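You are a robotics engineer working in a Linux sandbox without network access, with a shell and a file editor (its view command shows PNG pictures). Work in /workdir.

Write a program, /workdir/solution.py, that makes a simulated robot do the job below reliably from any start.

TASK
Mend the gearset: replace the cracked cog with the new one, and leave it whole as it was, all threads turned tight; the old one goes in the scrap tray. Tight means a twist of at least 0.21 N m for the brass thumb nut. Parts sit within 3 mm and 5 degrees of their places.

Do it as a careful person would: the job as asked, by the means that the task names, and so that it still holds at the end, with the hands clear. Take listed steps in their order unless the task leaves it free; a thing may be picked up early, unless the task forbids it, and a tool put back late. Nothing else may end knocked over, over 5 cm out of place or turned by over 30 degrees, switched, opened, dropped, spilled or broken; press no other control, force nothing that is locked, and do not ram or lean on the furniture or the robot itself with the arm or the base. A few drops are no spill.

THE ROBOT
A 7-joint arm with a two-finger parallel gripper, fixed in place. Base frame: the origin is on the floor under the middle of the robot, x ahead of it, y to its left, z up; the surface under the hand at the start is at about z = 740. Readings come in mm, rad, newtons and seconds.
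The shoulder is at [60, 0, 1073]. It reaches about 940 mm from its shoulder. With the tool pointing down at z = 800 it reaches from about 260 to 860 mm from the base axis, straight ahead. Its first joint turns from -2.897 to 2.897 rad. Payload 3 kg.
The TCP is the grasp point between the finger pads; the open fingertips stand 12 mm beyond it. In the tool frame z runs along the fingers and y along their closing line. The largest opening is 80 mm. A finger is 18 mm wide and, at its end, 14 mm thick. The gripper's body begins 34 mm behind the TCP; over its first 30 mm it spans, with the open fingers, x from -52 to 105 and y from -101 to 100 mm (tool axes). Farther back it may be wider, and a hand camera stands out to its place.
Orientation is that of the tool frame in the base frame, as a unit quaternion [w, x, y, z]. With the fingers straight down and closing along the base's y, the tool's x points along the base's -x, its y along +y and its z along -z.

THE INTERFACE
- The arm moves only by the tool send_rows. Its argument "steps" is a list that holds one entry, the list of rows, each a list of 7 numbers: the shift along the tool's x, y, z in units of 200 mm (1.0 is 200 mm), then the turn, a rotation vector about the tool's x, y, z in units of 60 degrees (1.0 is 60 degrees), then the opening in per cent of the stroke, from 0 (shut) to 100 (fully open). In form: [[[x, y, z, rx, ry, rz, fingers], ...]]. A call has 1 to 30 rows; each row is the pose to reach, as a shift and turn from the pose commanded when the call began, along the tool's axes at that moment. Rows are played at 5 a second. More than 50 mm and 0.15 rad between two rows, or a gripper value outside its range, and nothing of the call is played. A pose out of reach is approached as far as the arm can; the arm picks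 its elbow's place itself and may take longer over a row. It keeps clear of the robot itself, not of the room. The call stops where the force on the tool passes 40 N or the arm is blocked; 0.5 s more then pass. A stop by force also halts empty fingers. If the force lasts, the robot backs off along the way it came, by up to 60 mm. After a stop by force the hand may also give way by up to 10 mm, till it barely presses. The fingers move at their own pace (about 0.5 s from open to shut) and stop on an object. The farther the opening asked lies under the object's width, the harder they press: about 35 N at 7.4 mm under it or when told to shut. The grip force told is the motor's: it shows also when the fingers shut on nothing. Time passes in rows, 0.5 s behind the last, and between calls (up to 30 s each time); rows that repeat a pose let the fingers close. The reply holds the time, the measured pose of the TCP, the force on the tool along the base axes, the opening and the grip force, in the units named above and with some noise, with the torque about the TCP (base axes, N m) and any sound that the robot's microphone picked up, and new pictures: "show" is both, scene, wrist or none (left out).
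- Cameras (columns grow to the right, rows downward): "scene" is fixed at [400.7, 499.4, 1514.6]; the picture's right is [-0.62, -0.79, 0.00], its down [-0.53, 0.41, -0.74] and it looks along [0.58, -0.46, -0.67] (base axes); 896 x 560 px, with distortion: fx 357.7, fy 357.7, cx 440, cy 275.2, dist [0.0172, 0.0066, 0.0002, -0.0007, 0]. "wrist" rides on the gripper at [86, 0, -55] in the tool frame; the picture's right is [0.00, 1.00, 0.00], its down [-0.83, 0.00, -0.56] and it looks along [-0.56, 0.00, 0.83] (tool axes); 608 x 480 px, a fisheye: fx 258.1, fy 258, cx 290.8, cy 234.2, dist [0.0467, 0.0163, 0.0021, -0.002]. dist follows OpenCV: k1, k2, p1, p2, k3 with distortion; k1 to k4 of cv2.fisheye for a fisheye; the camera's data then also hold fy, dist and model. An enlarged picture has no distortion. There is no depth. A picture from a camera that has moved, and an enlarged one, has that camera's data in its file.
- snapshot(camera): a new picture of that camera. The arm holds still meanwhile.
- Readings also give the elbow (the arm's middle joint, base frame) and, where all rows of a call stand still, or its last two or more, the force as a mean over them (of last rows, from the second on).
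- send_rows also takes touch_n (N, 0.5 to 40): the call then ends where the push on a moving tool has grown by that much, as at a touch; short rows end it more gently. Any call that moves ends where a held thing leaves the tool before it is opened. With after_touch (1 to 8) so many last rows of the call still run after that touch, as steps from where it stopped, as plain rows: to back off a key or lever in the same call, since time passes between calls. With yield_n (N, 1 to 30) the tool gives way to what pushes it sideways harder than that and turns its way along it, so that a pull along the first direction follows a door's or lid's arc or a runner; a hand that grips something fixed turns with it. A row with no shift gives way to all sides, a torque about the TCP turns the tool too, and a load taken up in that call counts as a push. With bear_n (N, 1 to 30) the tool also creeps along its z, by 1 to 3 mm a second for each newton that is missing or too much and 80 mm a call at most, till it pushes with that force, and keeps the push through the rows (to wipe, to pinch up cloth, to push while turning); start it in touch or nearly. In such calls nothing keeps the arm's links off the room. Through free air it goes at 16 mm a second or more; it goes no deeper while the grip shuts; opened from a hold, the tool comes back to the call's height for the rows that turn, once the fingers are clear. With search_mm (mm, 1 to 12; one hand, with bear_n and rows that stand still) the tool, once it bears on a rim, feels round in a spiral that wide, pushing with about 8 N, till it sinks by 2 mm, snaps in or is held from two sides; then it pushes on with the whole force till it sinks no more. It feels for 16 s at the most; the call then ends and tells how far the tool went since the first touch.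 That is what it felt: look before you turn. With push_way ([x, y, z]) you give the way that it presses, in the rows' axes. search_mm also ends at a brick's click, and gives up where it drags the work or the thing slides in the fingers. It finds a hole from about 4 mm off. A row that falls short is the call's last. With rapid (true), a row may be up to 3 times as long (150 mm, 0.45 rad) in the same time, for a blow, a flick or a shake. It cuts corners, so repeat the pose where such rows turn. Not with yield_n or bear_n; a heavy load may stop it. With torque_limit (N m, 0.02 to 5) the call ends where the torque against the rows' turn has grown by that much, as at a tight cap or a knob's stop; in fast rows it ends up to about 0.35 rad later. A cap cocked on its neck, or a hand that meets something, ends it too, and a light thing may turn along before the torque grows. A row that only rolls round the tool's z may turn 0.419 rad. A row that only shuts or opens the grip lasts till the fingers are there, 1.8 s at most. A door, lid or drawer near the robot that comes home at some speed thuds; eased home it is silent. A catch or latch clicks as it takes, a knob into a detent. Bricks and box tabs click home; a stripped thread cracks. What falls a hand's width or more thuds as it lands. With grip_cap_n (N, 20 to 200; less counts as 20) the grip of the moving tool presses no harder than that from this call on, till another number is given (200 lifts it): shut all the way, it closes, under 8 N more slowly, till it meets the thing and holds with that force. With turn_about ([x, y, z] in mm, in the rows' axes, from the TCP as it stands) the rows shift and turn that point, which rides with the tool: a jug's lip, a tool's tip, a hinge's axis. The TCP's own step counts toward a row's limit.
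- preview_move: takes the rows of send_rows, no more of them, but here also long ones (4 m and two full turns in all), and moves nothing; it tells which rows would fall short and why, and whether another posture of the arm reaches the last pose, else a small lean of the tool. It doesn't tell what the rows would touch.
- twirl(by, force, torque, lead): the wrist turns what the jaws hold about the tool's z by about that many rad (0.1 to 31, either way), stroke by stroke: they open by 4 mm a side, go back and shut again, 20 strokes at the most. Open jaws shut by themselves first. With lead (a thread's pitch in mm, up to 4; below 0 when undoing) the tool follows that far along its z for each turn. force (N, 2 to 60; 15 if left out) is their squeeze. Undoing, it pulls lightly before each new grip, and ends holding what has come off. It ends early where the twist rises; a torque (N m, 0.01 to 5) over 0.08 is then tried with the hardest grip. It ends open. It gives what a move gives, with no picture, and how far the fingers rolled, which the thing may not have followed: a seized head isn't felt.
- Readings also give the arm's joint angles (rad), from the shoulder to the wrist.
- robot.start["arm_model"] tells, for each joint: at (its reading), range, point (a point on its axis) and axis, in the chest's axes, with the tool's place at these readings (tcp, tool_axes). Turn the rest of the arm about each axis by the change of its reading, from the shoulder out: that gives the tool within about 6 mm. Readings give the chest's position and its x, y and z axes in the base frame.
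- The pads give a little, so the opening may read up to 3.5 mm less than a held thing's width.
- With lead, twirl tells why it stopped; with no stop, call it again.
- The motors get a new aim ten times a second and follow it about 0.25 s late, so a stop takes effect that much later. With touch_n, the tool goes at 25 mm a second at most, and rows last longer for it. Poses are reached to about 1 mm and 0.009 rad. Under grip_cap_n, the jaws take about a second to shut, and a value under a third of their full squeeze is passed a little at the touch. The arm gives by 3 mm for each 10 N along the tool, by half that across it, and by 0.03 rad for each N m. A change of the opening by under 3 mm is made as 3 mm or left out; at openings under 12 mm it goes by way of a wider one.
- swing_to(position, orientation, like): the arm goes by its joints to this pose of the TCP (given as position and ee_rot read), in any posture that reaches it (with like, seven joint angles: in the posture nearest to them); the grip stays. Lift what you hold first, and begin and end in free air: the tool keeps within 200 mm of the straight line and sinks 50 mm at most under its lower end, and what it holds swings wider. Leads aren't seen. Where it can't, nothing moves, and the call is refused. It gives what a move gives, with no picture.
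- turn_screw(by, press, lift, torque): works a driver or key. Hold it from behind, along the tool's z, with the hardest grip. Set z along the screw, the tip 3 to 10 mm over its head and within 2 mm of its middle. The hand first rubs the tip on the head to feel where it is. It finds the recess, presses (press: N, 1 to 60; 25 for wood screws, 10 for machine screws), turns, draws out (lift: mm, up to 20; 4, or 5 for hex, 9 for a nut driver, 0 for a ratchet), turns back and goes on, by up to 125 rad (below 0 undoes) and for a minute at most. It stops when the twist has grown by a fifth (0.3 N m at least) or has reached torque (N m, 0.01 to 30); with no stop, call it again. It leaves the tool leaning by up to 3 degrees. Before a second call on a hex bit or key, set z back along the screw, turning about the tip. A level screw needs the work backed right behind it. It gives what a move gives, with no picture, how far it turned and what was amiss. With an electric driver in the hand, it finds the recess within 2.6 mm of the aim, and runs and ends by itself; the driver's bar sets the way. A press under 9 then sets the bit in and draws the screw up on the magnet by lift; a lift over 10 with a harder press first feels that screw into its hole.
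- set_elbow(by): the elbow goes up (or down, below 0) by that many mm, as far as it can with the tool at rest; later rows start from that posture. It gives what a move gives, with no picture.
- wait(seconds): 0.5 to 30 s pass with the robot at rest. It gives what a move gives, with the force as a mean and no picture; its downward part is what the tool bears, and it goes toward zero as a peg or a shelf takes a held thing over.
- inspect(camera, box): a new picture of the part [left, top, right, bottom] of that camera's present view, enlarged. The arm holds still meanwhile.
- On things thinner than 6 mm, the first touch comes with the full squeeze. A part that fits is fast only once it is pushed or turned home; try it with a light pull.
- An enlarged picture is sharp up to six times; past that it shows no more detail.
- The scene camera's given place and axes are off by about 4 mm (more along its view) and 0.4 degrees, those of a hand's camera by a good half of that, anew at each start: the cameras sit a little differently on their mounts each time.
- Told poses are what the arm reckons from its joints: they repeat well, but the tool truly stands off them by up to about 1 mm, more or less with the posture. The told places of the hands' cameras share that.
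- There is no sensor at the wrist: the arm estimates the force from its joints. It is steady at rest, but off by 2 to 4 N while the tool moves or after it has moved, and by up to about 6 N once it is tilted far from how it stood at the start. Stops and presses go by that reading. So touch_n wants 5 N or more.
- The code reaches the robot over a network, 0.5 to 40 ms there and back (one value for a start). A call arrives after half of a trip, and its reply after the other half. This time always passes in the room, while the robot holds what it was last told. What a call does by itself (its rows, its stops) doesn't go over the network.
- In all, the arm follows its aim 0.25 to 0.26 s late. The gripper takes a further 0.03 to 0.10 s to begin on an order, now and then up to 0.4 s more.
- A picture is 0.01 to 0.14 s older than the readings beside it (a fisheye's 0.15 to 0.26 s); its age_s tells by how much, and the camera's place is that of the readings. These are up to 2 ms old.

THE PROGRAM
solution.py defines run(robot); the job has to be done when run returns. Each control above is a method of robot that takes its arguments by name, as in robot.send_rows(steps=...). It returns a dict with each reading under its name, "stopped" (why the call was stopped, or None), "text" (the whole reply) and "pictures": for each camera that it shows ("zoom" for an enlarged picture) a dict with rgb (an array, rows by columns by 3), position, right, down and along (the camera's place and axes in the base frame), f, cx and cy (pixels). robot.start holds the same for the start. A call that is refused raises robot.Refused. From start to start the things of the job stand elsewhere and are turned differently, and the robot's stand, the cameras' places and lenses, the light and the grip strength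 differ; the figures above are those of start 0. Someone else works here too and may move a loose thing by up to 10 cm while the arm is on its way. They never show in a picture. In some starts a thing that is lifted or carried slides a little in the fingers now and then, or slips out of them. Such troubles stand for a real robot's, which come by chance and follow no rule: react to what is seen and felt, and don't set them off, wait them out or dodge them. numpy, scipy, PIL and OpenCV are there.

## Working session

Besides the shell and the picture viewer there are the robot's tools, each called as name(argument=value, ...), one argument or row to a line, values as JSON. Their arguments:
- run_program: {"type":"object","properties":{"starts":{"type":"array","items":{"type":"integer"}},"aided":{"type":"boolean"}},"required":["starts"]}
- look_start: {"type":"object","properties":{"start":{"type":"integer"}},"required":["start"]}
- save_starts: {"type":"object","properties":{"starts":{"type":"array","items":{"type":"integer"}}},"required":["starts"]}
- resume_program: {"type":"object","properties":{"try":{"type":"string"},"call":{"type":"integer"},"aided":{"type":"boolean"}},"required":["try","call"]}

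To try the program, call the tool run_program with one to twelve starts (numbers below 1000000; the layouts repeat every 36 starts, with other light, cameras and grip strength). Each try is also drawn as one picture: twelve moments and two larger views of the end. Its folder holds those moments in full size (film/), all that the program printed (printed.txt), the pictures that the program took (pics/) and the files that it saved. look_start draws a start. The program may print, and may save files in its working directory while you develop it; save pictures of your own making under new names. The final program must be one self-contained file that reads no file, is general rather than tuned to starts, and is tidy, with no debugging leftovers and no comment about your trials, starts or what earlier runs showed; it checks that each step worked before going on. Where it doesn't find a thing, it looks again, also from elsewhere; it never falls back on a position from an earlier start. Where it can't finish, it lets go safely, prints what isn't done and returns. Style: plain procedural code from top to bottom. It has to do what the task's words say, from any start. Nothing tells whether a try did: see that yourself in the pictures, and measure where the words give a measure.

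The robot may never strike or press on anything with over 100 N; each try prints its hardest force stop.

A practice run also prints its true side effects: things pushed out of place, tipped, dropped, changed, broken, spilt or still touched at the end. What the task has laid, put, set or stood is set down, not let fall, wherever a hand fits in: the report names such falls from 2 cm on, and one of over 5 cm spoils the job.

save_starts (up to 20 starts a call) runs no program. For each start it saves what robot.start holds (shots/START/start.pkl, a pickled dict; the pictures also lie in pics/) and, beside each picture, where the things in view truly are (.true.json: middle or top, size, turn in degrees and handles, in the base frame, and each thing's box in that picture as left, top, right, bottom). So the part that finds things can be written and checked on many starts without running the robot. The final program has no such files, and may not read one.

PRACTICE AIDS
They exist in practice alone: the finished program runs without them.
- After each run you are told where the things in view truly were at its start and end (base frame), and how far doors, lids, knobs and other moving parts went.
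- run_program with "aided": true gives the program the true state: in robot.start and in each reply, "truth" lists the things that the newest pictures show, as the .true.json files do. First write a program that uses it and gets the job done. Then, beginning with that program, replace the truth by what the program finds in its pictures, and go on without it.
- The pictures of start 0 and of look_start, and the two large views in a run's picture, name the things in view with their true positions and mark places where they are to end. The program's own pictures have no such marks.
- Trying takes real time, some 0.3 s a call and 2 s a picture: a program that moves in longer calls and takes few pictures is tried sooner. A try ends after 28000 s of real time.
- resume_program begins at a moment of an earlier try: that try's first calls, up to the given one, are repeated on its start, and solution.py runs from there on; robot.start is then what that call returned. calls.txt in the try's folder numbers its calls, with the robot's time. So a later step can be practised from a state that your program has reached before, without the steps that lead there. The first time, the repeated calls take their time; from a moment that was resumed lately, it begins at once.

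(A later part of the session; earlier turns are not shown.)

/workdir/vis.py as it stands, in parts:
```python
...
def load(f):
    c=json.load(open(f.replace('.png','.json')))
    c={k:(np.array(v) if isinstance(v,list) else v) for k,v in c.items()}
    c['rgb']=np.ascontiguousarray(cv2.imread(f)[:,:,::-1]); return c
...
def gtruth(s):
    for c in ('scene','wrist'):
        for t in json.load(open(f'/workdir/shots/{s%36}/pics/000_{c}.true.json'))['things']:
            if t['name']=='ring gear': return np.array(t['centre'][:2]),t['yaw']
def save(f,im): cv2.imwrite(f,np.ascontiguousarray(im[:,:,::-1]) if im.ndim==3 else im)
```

View /workdir/tmp/m.png

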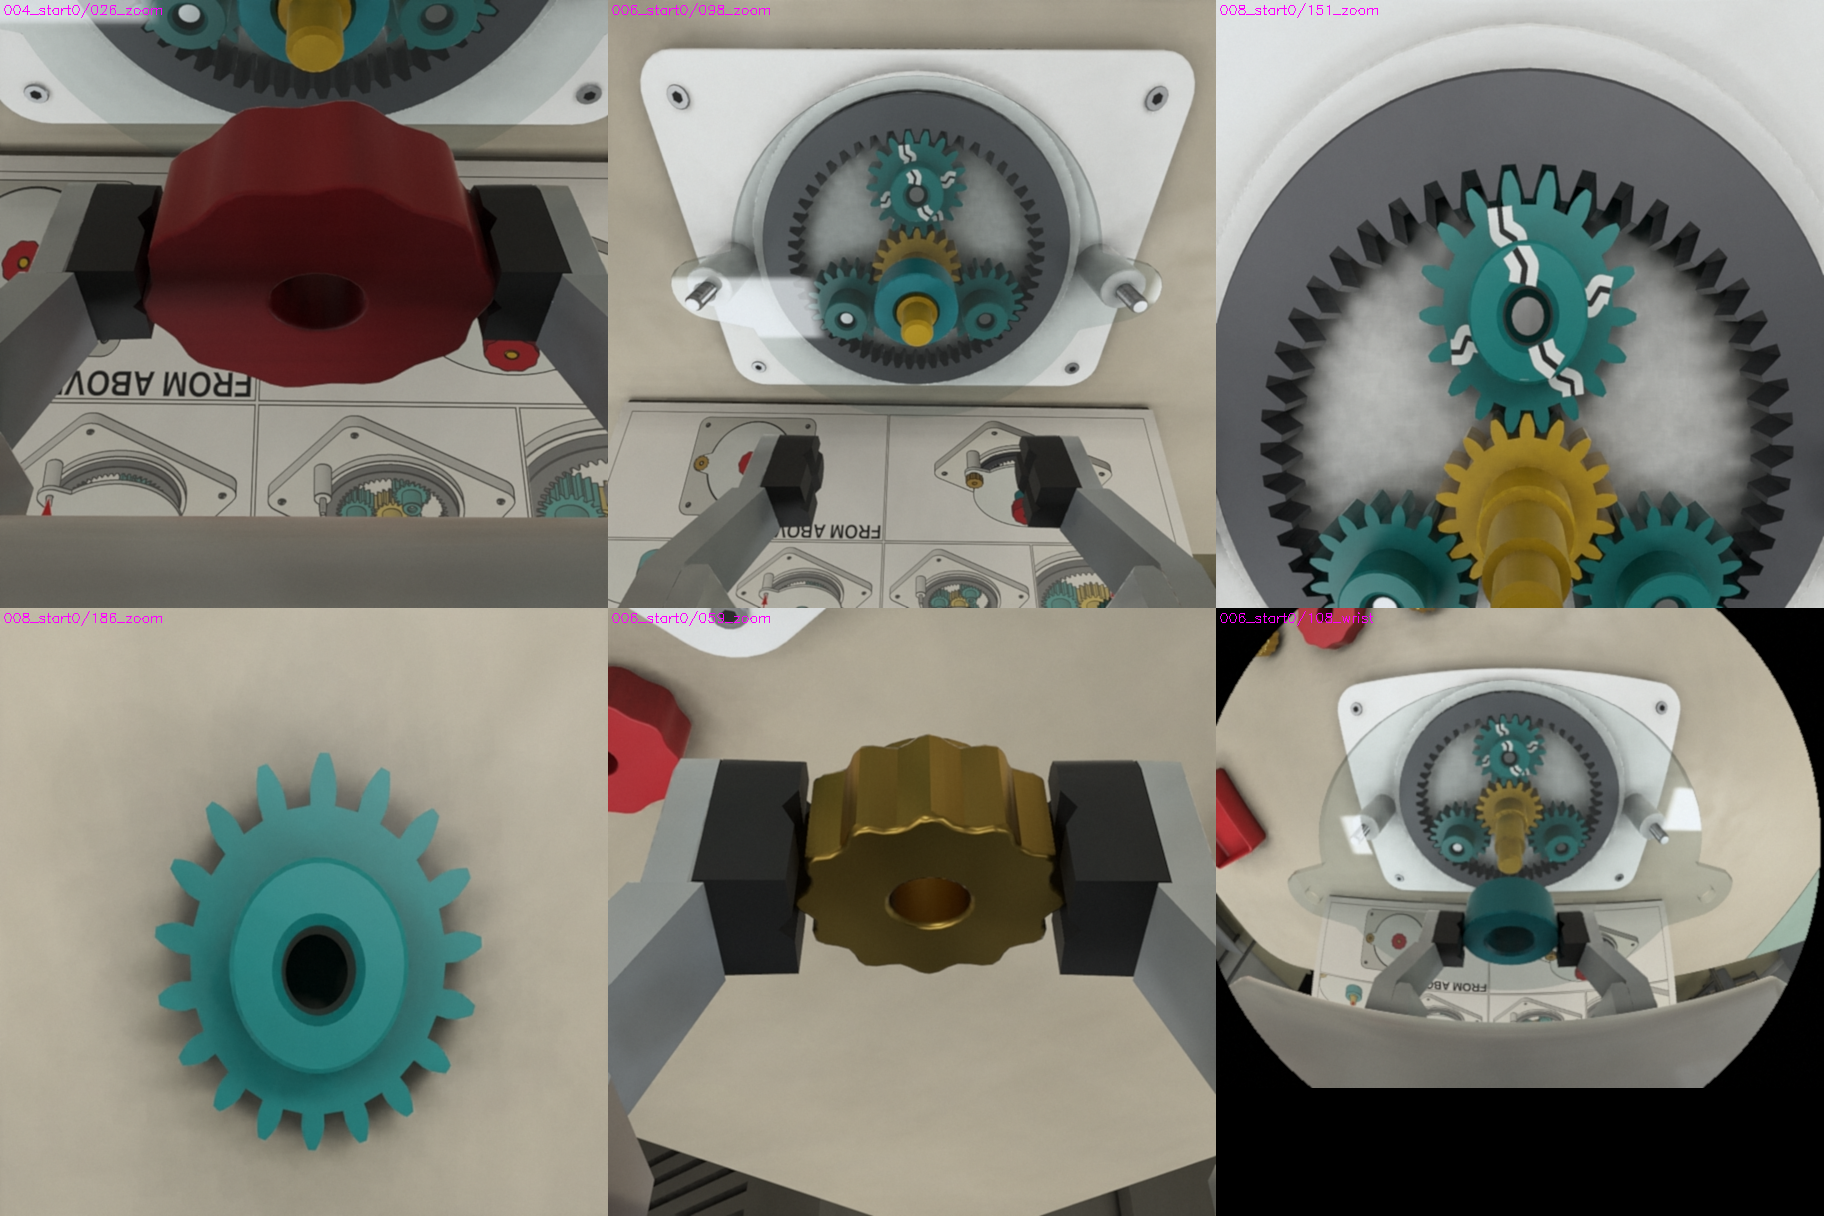

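```bash
mkdir -p /workdir/src && cd /workdir && cat runs/012_start0/pics/006_wrist.json && cat > src/p1.py <<'E'
"""Mend the planetary gearset: swap its cracked cog for the new one and close it again.

Lengths are in mm and angles in degrees. A pose is a 4x4 matrix. The gearset's frame has its
origin on the floor under the sun shaft, x along the two studs and one cog on its -y side.
"""
from types import SimpleNamespace

import cv2
import numpy as np
from scipy.ndimage import binary_fill_holes, distance_transform_edt
from scipy.optimize import least_squares
from scipy.spatial import cKDTree
from scipy.spatial.transform import Rotation

TABLE = 740.0
PLATE = TABLE + 14
GEAR_TOP = TABLE + 30
GUARD_SEAT = TABLE + 50
NUT_SEAT = TABLE + 55
KNOB_SEAT = TABLE + 75
SHAFT_TOP = TABLE + 91
SCREWS = np.array([[110.0 * i, 80.0 * j, PLATE] for i in (-1, 1) for j in (-1, 1)])
STUDS = np.array([[-104.0, 0.0], [104.0, 0.0]])
PINS = 44 * np.array([[np.cos(a), np.sin(a)] for a in np.radians([-90, 30, 150])])


# ---------------------------------------------------------------- geometry

def spin(degrees, axis=(0, 0, 1)):
    return Rotation.from_rotvec(np.radians(degrees) * np.asarray(axis, float)).as_matrix()


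def pose(position, rotation=np.eye(3)):
    matrix = np.eye(4)
    matrix[:3, :3], matrix[:3, 3] = rotation, position
    return matrix


def placed(frame, points):
    return np.asarray(points, float) @ frame[:3, :3].T + frame[:3, 3]


def heading(vector):
    return np.degrees(np.arctan2(vector[1], vector[0]))


def wrapped(angle, period=360):
    return (angle + period / 2) % period - period / 2


def circle(radius, z, count, middle=(0, 0)):
    a = np.linspace(0, 2 * np.pi, count, endpoint=False)
    return np.c_[middle[0] + radius * np.cos(a), middle[1] + radius * np.sin(a), np.full(count, z)]


# ---------------------------------------------------------------- cameras

def make_view(picture, mount=np.zeros(6)):
    """A picture with its camera's pose, corrected by a turn and a shift in the camera's axes."""
    axes = np.array([picture["right"], picture["down"], picture["along"]], float).T
    told = pose(picture["position"], Rotation.from_matrix(axes).as_matrix())
    return SimpleNamespace(picture=picture, rgb=picture["rgb"], told=told, pose=told @ mount_pose(mount))


def mount_pose(mount):
    return pose(mount[3:], Rotation.from_rotvec(np.radians(mount[:3])).as_matrix())


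def lens_curve(picture):
    """Angles off the optical axis and the image radii, in focal lengths, that they fall on."""
    k = picture["dist"]
    if picture.get("model") == "fisheye":
        angle = np.linspace(0, 1.5, 600)
        return angle, angle * np.polyval([k[3], k[2], k[1], k[0], 1], angle ** 2)
    angle = np.linspace(0, 1.1, 600)
    return angle, np.tan(angle) * np.polyval([k[4], k[1], k[0], 1], np.tan(angle) ** 2)


def project(view, points):
    p = view.picture
    x, y, z = np.moveaxis(placed(np.linalg.inv(view.pose), points), -1, 0)
    off = np.maximum(np.hypot(x, y), 1e-9)
    scale = np.interp(np.arctan2(off, z), *lens_curve(p)) / off
    return np.stack([p["cx"] + p["f"] * x * scale, p["cy"] + p["fy"] * y * scale], -1)


def rays(view, pixels):
    p = view.picture
    x, y = (pixels[..., 0] - p["cx"]) / p["f"], (pixels[..., 1] - p["cy"]) / p["fy"]
    off = np.maximum(np.hypot(x, y), 1e-9)
    angle = np.interp(off, *lens_curve(p)[::-1])
    return np.stack([x / off * np.sin(angle), y / off * np.sin(angle), np.cos(angle)], -1) @ view.pose[:3, :3].T


def on_level(view, pixels, z):
    way = rays(view, np.asarray(pixels, float))
    return view.pose[:3, 3] + way * ((z - view.pose[2, 3]) / np.minimum(way[..., 2:], -1e-3))


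def sample(view, image, points):
    """The image's values where the points show; zero outside it."""
    at = project(view, points).astype(np.float32)
    rows = at.reshape(-1, at.shape[-2], 2)
    return cv2.remap(image, rows, None, cv2.INTER_LINEAR).reshape(at.shape[:-1] + image.shape[2:])


def level_grid(half_x, half_y, step, z):
    x, y = np.meshgrid(np.arange(-half_x, half_x + step / 2, step), np.arange(-half_y, half_y + step / 2, step))
    return np.stack([x, y, np.full(x.shape, z)], -1)


def grey(view):
    return view.rgb.astype(np.float32).mean(2)


def colour_mask(view, colour):
    r, g, b = np.moveaxis(cv2.GaussianBlur(view.rgb.astype(np.float32), (0, 0), 0.6), -1, 0)
    if colour == "red":
        return r - np.maximum(g, b) > 0.38 * r + 6
    if colour == "teal":
        return (np.minimum(g, 1.15 * b) - r > 0.27 * g + 4) & (b < 1.7 * g)
    return (np.minimum(r, g) - b > 0.27 * r + 4) & (r > 0.9 * g)


def dark_marks(view, size):
    """How much darker than its surroundings each pixel is, as a share of them."""
    image = cv2.GaussianBlur(grey(view), (0, 0), 0.7)
    around = cv2.morphologyEx(image, cv2.MORPH_CLOSE, np.ones((size, size), np.uint8))
    return (around - image) / (around + 20)


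def blobs(view, colour, z):
    """Middle, width and pixels of each patch of a colour, taken to be at height z."""
    count, labels, stats, middles = cv2.connectedComponentsWithStats(colour_mask(view, colour).astype(np.uint8))
    found = []
    for i in range(1, count):
        if stats[i, cv2.CC_STAT_AREA] < 25:
            continue
        middle = on_level(view, middles[i], z)
        a, b, c = rays(view, middles[i] + np.array([[0, 0], [1, 0], [0, 1]]))
        area = stats[i, cv2.CC_STAT_AREA] * np.linalg.norm(np.cross(b - a, c - a))
        width = 2 * np.sqrt(area / np.pi) * np.linalg.norm(middle - view.pose[:3, 3])
        found.append((middle, width, labels == i))
    return found


# ---------------------------------------------------------------- finding the gearset

def spot_gearset(view):
    """The gearset's rough pose: a red knob in a dark ring, between two nuts, over three cogs."""
    light = grey(view)
    teal, brass = (cv2.blur(colour_mask(view, c).astype(np.float32), (3, 3)) for c in ("teal", "brass"))
    dots = cv2.dilate(dark_marks(view, 7), np.ones((5, 5), np.uint8))
    nuts = np.vstack([circle(9, NUT_SEAT + 12, 8, stud) for stud in STUDS])
    cogs = np.vstack([circle(14, GEAR_TOP + 2, 8, pin) for pin in PINS])
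    corners = np.vstack([circle(12, PLATE, 8, screw) for screw in SCREWS])
    best, best_score = None, 1.3
    for middle, width, _ in blobs(view, "red", SHAFT_TOP - 7):
        if not 35 < width < 70:
            continue
        frames = [pose([*middle[:2], 0], spin(yaw)) for yaw in range(360)]

        def seen(image, points):
            return sample(view, image, np.array([placed(frame, points) for frame in frames]))

        ring = np.median(seen(light, circle(76, GEAR_TOP, 24)))
        plate = np.median(seen(light, corners), 1)
        score = (1 - (ring + 1) / (plate + 1) + seen(brass, nuts).mean(1) + seen(teal, cogs).mean(1)
                 + 2 * np.minimum(seen(dots, SCREWS), 0.25).mean(1))
        score = np.convolve(np.tile(score, 3), np.ones(5) / 5, "same")[360:720]
        if score.max() > best_score:
            best, best_score = frames[score.argmax()], score.max()
    return best,best_score


def gearset_marks(view, gearset, reach):
    """The base's screws and the shaft's top, each as its place in the gearset and its pixel."""
    marks = []
    for screw in SCREWS:
        grid = placed(gearset, screw + level_grid(reach + 8, reach + 8, 0.25, 0))
        patch = sample(view, grey(view), grid)
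        dot = cv2.GaussianBlur(patch, (0, 0), 4)[32:-32, 32:-32]
        around = cv2.GaussianBlur(patch, (0, 0), 12)[32:-32, 32:-32]
        depth = (around - dot) / (np.median(patch) + 1)
        if patch.min() > 0 and depth.max() > 0.1 and np.median(patch) > 110:
            at = np.unravel_index(depth.argmax(), depth.shape)
            marks.append((screw, project(view, grid[32:-32, 32:-32][at])))
    top = np.array([0, 0, SHAFT_TOP - 0.7])
    for middle, width, pixels in blobs(view, "brass", top[2]):
        if 8 < width < 15 and np.linalg.norm(middle - placed(gearset, top)) < reach:
            marks.append((top, project(view, middle)))
    return marks


def calibrate(views, gearset):
    """Fit the gearset's pose and the hand camera's true seat to marks seen from several sides."""
    x = np.r_[gearset[:2, 3], heading(gearset[:2, 0]), np.zeros(6)]

    def misses(x):
        frame = pose([x[0], x[1], 0], spin(x[2]))
        out = []
        for view, seen in zip(views, marks):
            view.pose = view.told @ mount_pose(x[3:])
            out += [(on_level(view, pixel, place[2]) - placed(frame, place))[:2] for place, pixel in seen]
        return np.r_[np.ravel(out), x[3:6] * 0.6, x[6:] * 0.08]

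    for reach in (11, 4):
        marks = [gearset_marks(view, gearset, reach) for view in views]
        x = least_squares(misses, x, loss="soft_l1", f_scale=0.4).x
        gearset = pose([x[0], x[1], 0], spin(x[2]))
        miss = np.abs(misses(x)[:-6])
    return gearset, x[3:], miss, marks
E
cat > tmp/h.py <<'E'
import sys,glob,json,pickle,time,warnings; sys.path.insert(0,'/workdir')
import vis
from vis import load,gtruth,save
for f in sorted(glob.glob('/workdir/src/p[0-9].py')): exec(compile(open(f).read(),f,'exec'))
np.set_printoptions(precision=2,suppress=True,linewidth=200)
DS=(0,1,3,5,8,10,13,16,17,21,22,27)
def wr(s): return sorted(glob.glob(f'/workdir/runs/012_start{s}/pics/*_wrist.png'))
def things(s):
    out={}
    for c in ('scene','wrist'):
        for t in json.load(open(f'/workdir/shots/{s%36}/pics/000_{c}.true.json'))['things']:
            if 'centre' in t: out[(t['name'],tuple(t['centre']))]=t
    return list(out.values())
E
cat > tmp/a.py <<'E'
exec(open('/workdir/tmp/h.py').read())
for s in range(36):
    C,y=gtruth(s); o=f'{s:2d}'
    for c in ('scene','wrist'):
        g,sc=spot_gearset(make_view(load(f'shots/{s}/pics/000_{c}.png')))
        o+=f' | {c[0]} '+('none' if g is None else f'{np.linalg.norm(g[:2,3]-C):.0f} {wrapped(heading(g[:2,0])-y):.0f} {sc:.2f}')
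    print(o,end='   ' if s%3<2 else '\n')
for s in DS:
    C,y=gtruth(s); V=[make_view(load(f)) for f in wr(s)[1:]]
    g,sc=spot_gearset(V[0]); t=time.time()
    G,m,miss,marks=calibrate(V,g)
    print(s,f'{sc:.2f}',g[:2,3]-C,wrapped(heading(g[:2,0])-y).round(1),'->',G[:2,3]-C,wrapped(heading(G[:2,0])-y).round(2),m,len(miss)//2,np.percentile(miss,[50,90,100]),round(time.time()-t,1))
E
python3 tmp/a.py
```

```text
{"position": [719.9, 108.3, 983.9], "right": [0.1631, -0.9866, -0.0012], "down": [-0.8153, -0.1355, 0.5628], "along": [-0.5555, -0.0908, -0.8266], "f": 258.1, "cx": 290.8, "cy": 234.2, "fy": 258.0, "dist": [0.0467, 0.0163, 0.0021, -0.002], "model": "fisheye", "age_s": 0.161} 0 | s 10 0 2.46 | w 1 -1 2.65    1 | s 4 0 1.35 | w 8 0 1.99    2 | s 5 0 1.72 | w 7 2 1.48
 3 | s none | w 3 0 2.80    4 | s 13 0 2.08 | w 5 0 2.88    5 | s 5 -0 2.80 | w 2 -0 2.79
 6 | s 4 0 2.63 | w 7 0 2.30    7 | s 4 0 2.34 | w 3 0 2.08    8 | s 7 0 2.70 | w none
 9 | s 8 -0 2.08 | w 2 -0 1.68   10 | s 6 -0 2.11 | w 15 -1 1.51   11 | s none | w 6 0 2.69
12 | s 5 -0 1.76 | w 3 -0 2.49   13 | s none | w 2 0 2.82   14 | s 5 -0 1.59 | w 3 -0 2.59
15 | s 7 0 1.59 | w 4 0 2.20   16 | s 4 -1 2.79 | w none   17 | s 6 -0 2.63 | w 17 -7 1.41
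18 | s 2 0 1.77 | w 7 -1 2.83   19 | s 7 -0 2.25 | w 13 -1 2.83   20 | s 2 0 2.59 | w 3 1 2.83
21 | s 12 0 1.60 | w none   22 | s 8 -1 1.51 | w 5 0 2.56   23 | s 8 0 2.40 | w none
24 | s 4 1 1.72 | w 6 1 2.26   25 | s 14 -180 1.43 | w 7 0 2.57   26 | s 12 -1 2.17 | w 8 -0 2.84
27 | s 9 -0 2.56 | w none   28 | s 7 -0 2.70 | w none   29 | s 7 0 2.07 | w none
30 | s 5 0 1.56 | w 5 0 2.60   31 | s 9 -1 1.64 | w 1 -0 2.41   32 | s 7 0 2.57 | w 13 0 1.83
33 | s 13 1 1.36 | w 2 -1 2.80   34 | s 5 -0 2.10 | w 2 -0 2.56   35 | s 1 0 2.05 | w 7 0 2.86
0 2.78 [0.69 1.22] 0.0 -> [ 1.07 -0.57] -0.13 [ 0.17 -0.12 -0.12 -0.82  0.36 -0.09] 35 [0.23 0.65 1.55] 1.1
1 2.69 [-1.37 -2.48] 0.0 -> [ 0.55 -0.22] -0.14 [-0.26  0.13  0.15  0.85  0.59 -0.59] 35 [0.25 0.78 1.13] 1.2
3 2.75 [-2.31 -4.45] 0.0 -> [ 0.52 -1.44] 0.21 [-0.01  0.13 -0.05  1.56  0.42  7.6 ] 35 [0.27 0.57 1.16] 1.1
5 2.85 [ 0.16 -1.74] -0.0 -> [0.56 0.44] 0.37 [-0.08 -0.02 -0.19  1.66 -0.49  4.26] 35 [0.38 0.79 1.12] 1.1
8 2.53 [-0.15 -2.85] 0.0 -> [0.94 0.06] -0.34 [-0.01 -0.04  0.04  1.17 -1.35  7.62] 35 [0.35 1.02 1.74] 1.0
10 2.70 [ 1.11 -2.11] -0.0 -> [-1.22 -0.05] -0.38 [-0.02 -0.07  0.14  3.41  0.53 -2.17] 35 [0.24 0.73 1.23] 1.0
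13 2.79 [1.35 0.69] 0.0 -> [-0.58 -0.02] -0.13 [ 0.02  0.01  0.18 -0.76 -1.11 -2.85] 35 [0.26 0.74 1.36] 1.1
16 1.83 [ 0.4 -0.4] 0.0 -> [-0.72  1.29] 0.78 [ 0.18  0.66 -0.74 -1.19  0.38  3.57] 35 [0.29 0.73 1.05] 1.1
17 2.83 [-0.48 -4.43] -0.0 -> [-1.06 -1.49] 0.38 [-0.05  0.08 -0.2   1.37  1.94 -1.06] 35 [0.33 0.75 1.48] 1.0
21 2.74 [ 0.3  -1.22] 0.0 -> [0.38 0.34] 0.09 [ 0.09  0.54 -0.27 -0.62 -0.43  4.16] 35 [0.3  0.7  1.06] 1.2
22 2.66 [-1.78  3.41] 0.0 -> [-0.46  0.58] -0.06 [ 0.15 -0.13 -0.12 -2.25  0.31  0.16] 35 [0.27 0.8  1.78] 1.0
27 2.75 [-0.52 -2.67] -0.0 -> [-0.07 -0.03] -0.17 [-0.07 -0.07  0.15  0.48 -0.75  6.87] 33 [0.35 0.93 2.08] 1.0
```

```bash
cd /workdir && cat > tmp/a.py <<'E'
exec(open('/workdir/tmp/h.py').read())
D=[]
for s in DS:
    C,y=gtruth(s); V=[make_view(load(f)) for f in wr(s)[1:]]
    g,sc=spot_gearset(V[0])
    G,m,miss,marks=calibrate(V,g); D.append((s,V,marks,np.r_[G[:2,3],heading(G[:2,0]),m,0]))
pickle.dump(D,open('tmp/D.pkl','wb'))
def res(x,V,marks,geo,focal,detail=False):
    fr=pose([x[0],x[1],0],spin(x[2])); out=[]
    for v,seen in zip(V,marks):
        v.pose=v.told@mount_pose(x[3:9]); o=[]
        for pl,px in seen:
            pl=pl.copy()
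            if pl[2]<800: pl=pl+[np.sign(pl[0])*geo[0],np.sign(pl[1])*geo[1],geo[2]]
            else: pl[2]+=geo[3]
            c=np.array([290.8,234.2]); px=c+(px-c)*(1+x[9]*focal/100)
            d=(on_level(v,px,pl[2])-placed(fr,pl))[:2]; o.append(d*200/(v.pose[2,3]-pl[2]+60))
        out.append(np.array(o))
    if detail: return out
    return np.r_[np.vstack(out).ravel(),x[3:6]*.6,x[6:8]*.08,x[8]*.04,x[9]*.01]
for focal in (0,1):
    def allres(z): return np.concatenate([res(z[4+10*i:14+10*i],d[1],d[2],z[:4],focal) for i,d in enumerate(D)])
    z0=np.r_[0,0,0,0,np.concatenate([d[3] for d in D])]
    r=least_squares(allres,z0,loss='soft_l1',f_scale=.3,max_nfev=12)
    print('focal',focal,'geo',r.x[:4],'cost',r.cost)
    for i,d in enumerate(D):
        x=r.x[4+10*i:14+10*i]; o=res(x,d[1],d[2],r.x[:4],focal,True); C,y=gtruth(d[0])
        print(d[0],x[:2]-C,wrapped(x[2]-y).round(2),x[3:],'rms',np.sqrt((np.vstack(o)**2).mean()).round(2),'within',np.sqrt((np.vstack([a-a.mean(0) for a in o])**2).mean()).round(2))
E
time python3 tmp/a.py
```

```text
focal 0 geo [-0.17 -0.12  1.6  -0.65] cost 19.776885386241844
0 [ 0.99 -0.6 ] -0.16 [ 0.1  -0.12 -0.09 -0.89  0.64 -1.2   0.  ] rms 0.18 within 0.15
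1 [ 0.51 -0.13] -0.03 [-0.36  0.18  0.05  0.73  0.69 -1.63  0.  ] rms 0.21 within 0.19
3 [ 0.49 -1.3 ] 0.18 [-0.17  0.11 -0.02  1.65  0.25  6.42  0.  ] rms 0.2 within 0.18
5 [0.5  0.44] 0.28 [-0.15 -0.03 -0.12  1.65 -0.3   3.19 -0.  ] rms 0.25 within 0.21
8 [0.87 0.15] -0.34 [-0.18 -0.03 -0.01  1.08 -1.58  6.55  0.  ] rms 0.33 within 0.25
10 [-1.22  0.03] -0.39 [-0.11 -0.1   0.14  3.56  0.67 -3.25 -0.  ] rms 0.22 within 0.15
13 [-0.68  0.04] -0.05 [-0.09  0.06  0.11 -0.94 -1.08 -4.01  0.  ] rms 0.25 within 0.16
16 [-0.78  1.2 ] 0.09 [ 0.01  0.28 -0.15 -0.2   0.17  2.36  0.  ] rms 0.23 within 0.2
17 [-1.07 -1.41] 0.18 [-0.26 -0.05 -0.06  1.77  1.49 -2.34  0.  ] rms 0.29 within 0.25
21 [0.31 0.41] -0.3 [-0.06  0.38  0.06 -0.34 -0.53  3.06  0.  ] rms 0.23 within 0.17
22 [-0.47  0.58] -0.08 [ 0.07 -0.15 -0.11 -2.19  0.5  -0.84 -0.  ] rms 0.31 within 0.19
27 [0.   0.09] -0.17 [-0.18 -0.12  0.14  0.72 -0.69  5.63  0.  ] rms 0.28 within 0.21
focal 1 geo [-0.27 -0.19  1.3  -0.91] cost 19.31671154525386
0 [ 0.99 -0.59] -0.16 [ 0.14 -0.12 -0.08 -0.89  0.62 -1.65 -0.35] rms 0.17 within 0.15
1 [ 0.51 -0.12] -0.02 [-0.32  0.18  0.04  0.72  0.64 -1.7  -0.21] rms 0.2 within 0.19
3 [ 0.48 -1.3 ] 0.18 [-0.15  0.11 -0.02  1.65  0.13  7.03  0.05] rms 0.19 within 0.18
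5 [0.5  0.44] 0.22 [-0.11 -0.07 -0.07  1.75 -0.31  2.03 -0.63] rms 0.24 within 0.2
8 [0.87 0.14] -0.34 [-0.15 -0.03 -0.01  1.08 -1.68  6.93 -0.04] rms 0.33 within 0.24
10 [-1.22  0.02] -0.42 [-0.08 -0.13  0.17  3.65  0.61 -3.73 -0.35] rms 0.22 within 0.15
13 [-0.68  0.05] -0.04 [-0.05  0.07  0.11 -0.94 -1.1  -4.63 -0.41] rms 0.24 within 0.16
16 [-0.79  1.2 ] 0.07 [ 0.04  0.27 -0.14 -0.17  0.1   2.24 -0.22] rms 0.23 within 0.2
17 [-1.07 -1.41] 0.19 [-0.25 -0.04 -0.07  1.74  1.32 -1.51  0.13] rms 0.29 within 0.25
21 [0.3  0.41] -0.31 [-0.03  0.38  0.07 -0.33 -0.61  3.12 -0.16] rms 0.23 within 0.17
22 [-0.47  0.58] -0.08 [ 0.08 -0.15 -0.11 -2.2   0.36 -0.13  0.09] rms 0.31 within 0.19
27 [-0.    0.07] -0.21 [-0.14 -0.15  0.17  0.81 -0.74  4.66 -0.55] rms 0.27 within 0.21
real	1m36.735s
user	1m36.840s
sys	0m0.896s
```

```bash
cd /workdir && cat > tmp/a.py <<'E'
exec(open('/workdir/tmp/h.py').read())
D=pickle.load(open('tmp/D.pkl','rb'))
for s in range(36):
    C,y=gtruth(s); L=[t for t in things(s) if t['name']=='leaflet']
    if L: print(s,(spin(-y)[:2,:2]@(np.array(L[0]['centre'][:2])-C)).round(),wrapped(L[0]['yaw']-y),end='; ')
ims=[]
for s,V,marks,x in D:
    L=[t for t in things(s) if t['name']=='leaflet']
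    if not L or len(ims)>=6: continue
    F=pose([*L[0]['centre'][:2],740],spin(L[0]['yaw']))@pose([0,-96.5,0],spin(70,(1,0,0)))
    for v in (V[0],V[2]):
        v.pose=v.told@mount_pose(x[3:9])
        g=level_grid(240,170,0.8,0)[::-1]+[0,140,0]
        ims.append(sample(v,v.rgb,placed(F,g)))
save('tmp/m.png',np.hstack([np.vstack(ims[i:i+2]) for i in (0,2,4)]))
E
time python3 tmp/a.py
```

```text
0 [ 22. 223.] -1.0; 8 [-32. 248.] 2.0; 16 [  9. 229.] 1.0; 
real	0m1.294s
user	0m1.111s
sys	0m0.240s
```

View /workdir/tmp/m.png

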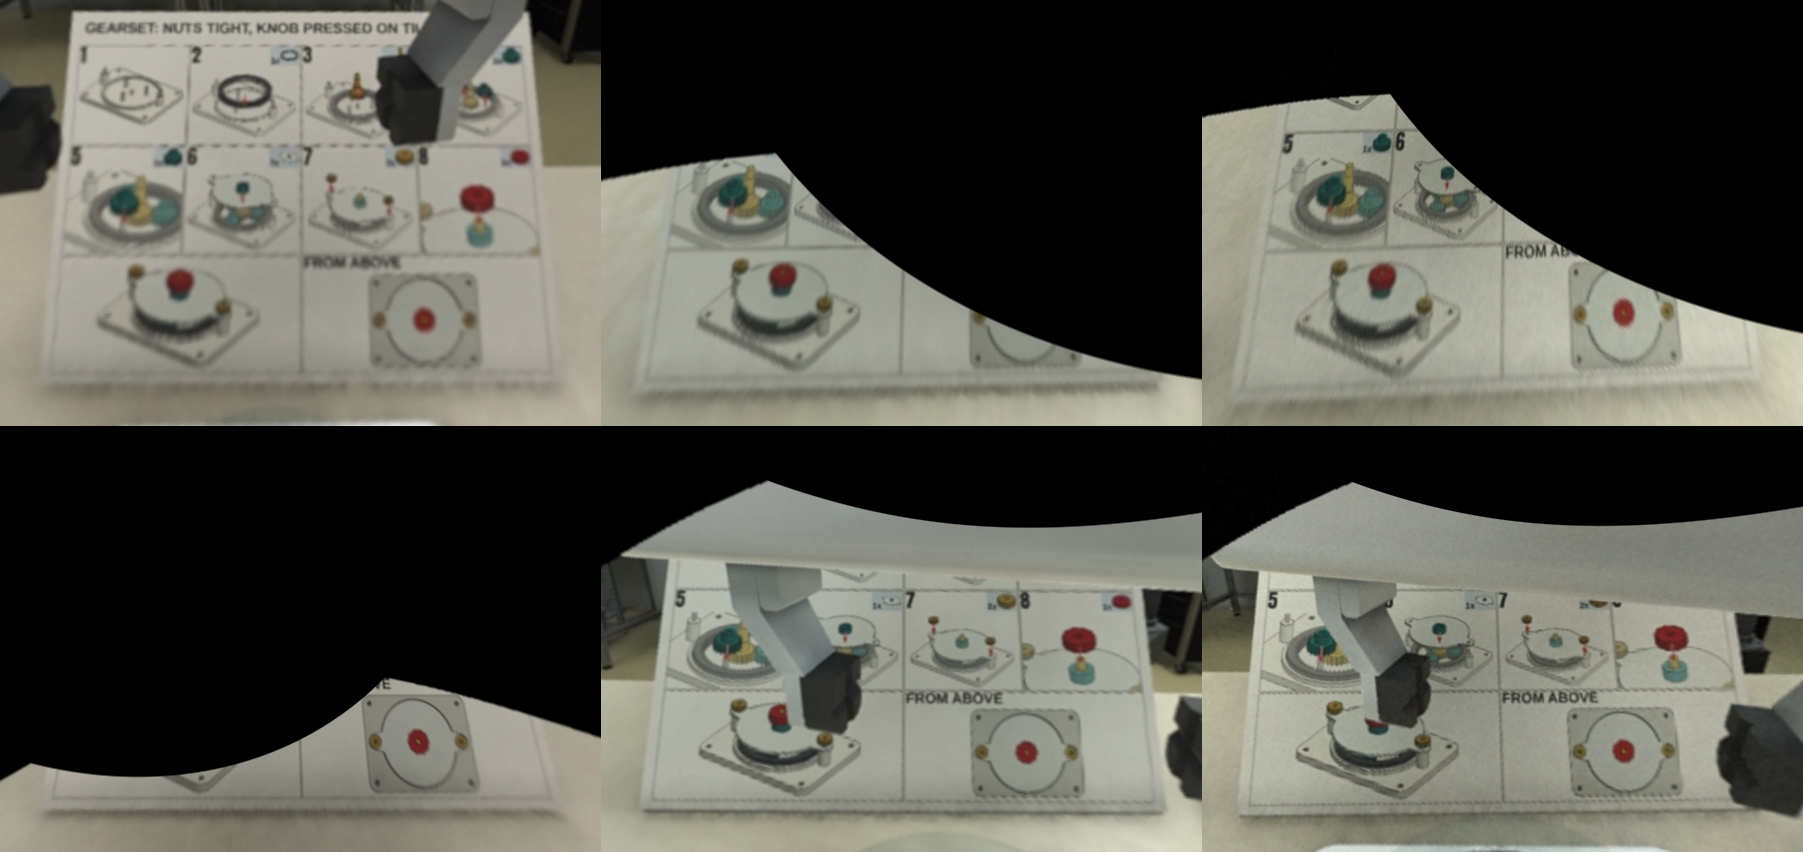

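```bash
cd /workdir && cat > tmp/a.py <<'E'
exec(open('/workdir/tmp/h.py').read())
D=pickle.load(open('tmp/D.pkl','rb'))
ims=[]
s,V,marks,x=D[0]
L=[t for t in things(s) if t['name']=='leaflet']
for tilt in (60,63,66):
    F=pose([*L[0]['centre'][:2],740],spin(L[0]['yaw']))@pose([0,-96.5,0],spin(tilt,(1,0,0)))
    for v in (V[0],V[4]):
        v.pose=v.told@mount_pose(x[3:9])
        g=level_grid(240,170,0.8,0)[::-1]+[0,140,0]
        im=sample(v,v.rgb,placed(F,g)).copy()
        cv2.rectangle(im,(int(30/.8),int(13/.8)),(int(450/.8),int(310/.8)),(0,0,255),1)
        ims.append(im)
        if tilt==60:
            for col in('red','teal'):
                m=sample(v,colour_mask(v,col).astype(np.float32),placed(F,g))>.5
                n,lab,st,ce=cv2.connectedComponentsWithStats(m.astype(np.uint8))
                print(col,[(round(c[0]*.8-240),round(310-c[1]*.8),round(a*.64)) for c,a in zip(ce[1:],st[1:,4]) if a>100])
save('tmp/m.png',np.hstack([np.vstack(ims[i:i+2]) for i in (0,2,4)]))
E
time python3 tmp/a.py
```

```text
red [(192, 176, 93), (152, 142, 402), (-100, 78, 213), (102, 48, 159)]
teal [(192, 264, 95), (-111, 176, 88), (-151, 141, 242)]
red [(192, 177, 104), (160, 139, 102), (-100, 79, 241), (102, 49, 179)]
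teal [(-151, 142, 253)]
real	0m1.228s
user	0m1.204s
sys	0m0.222s
```

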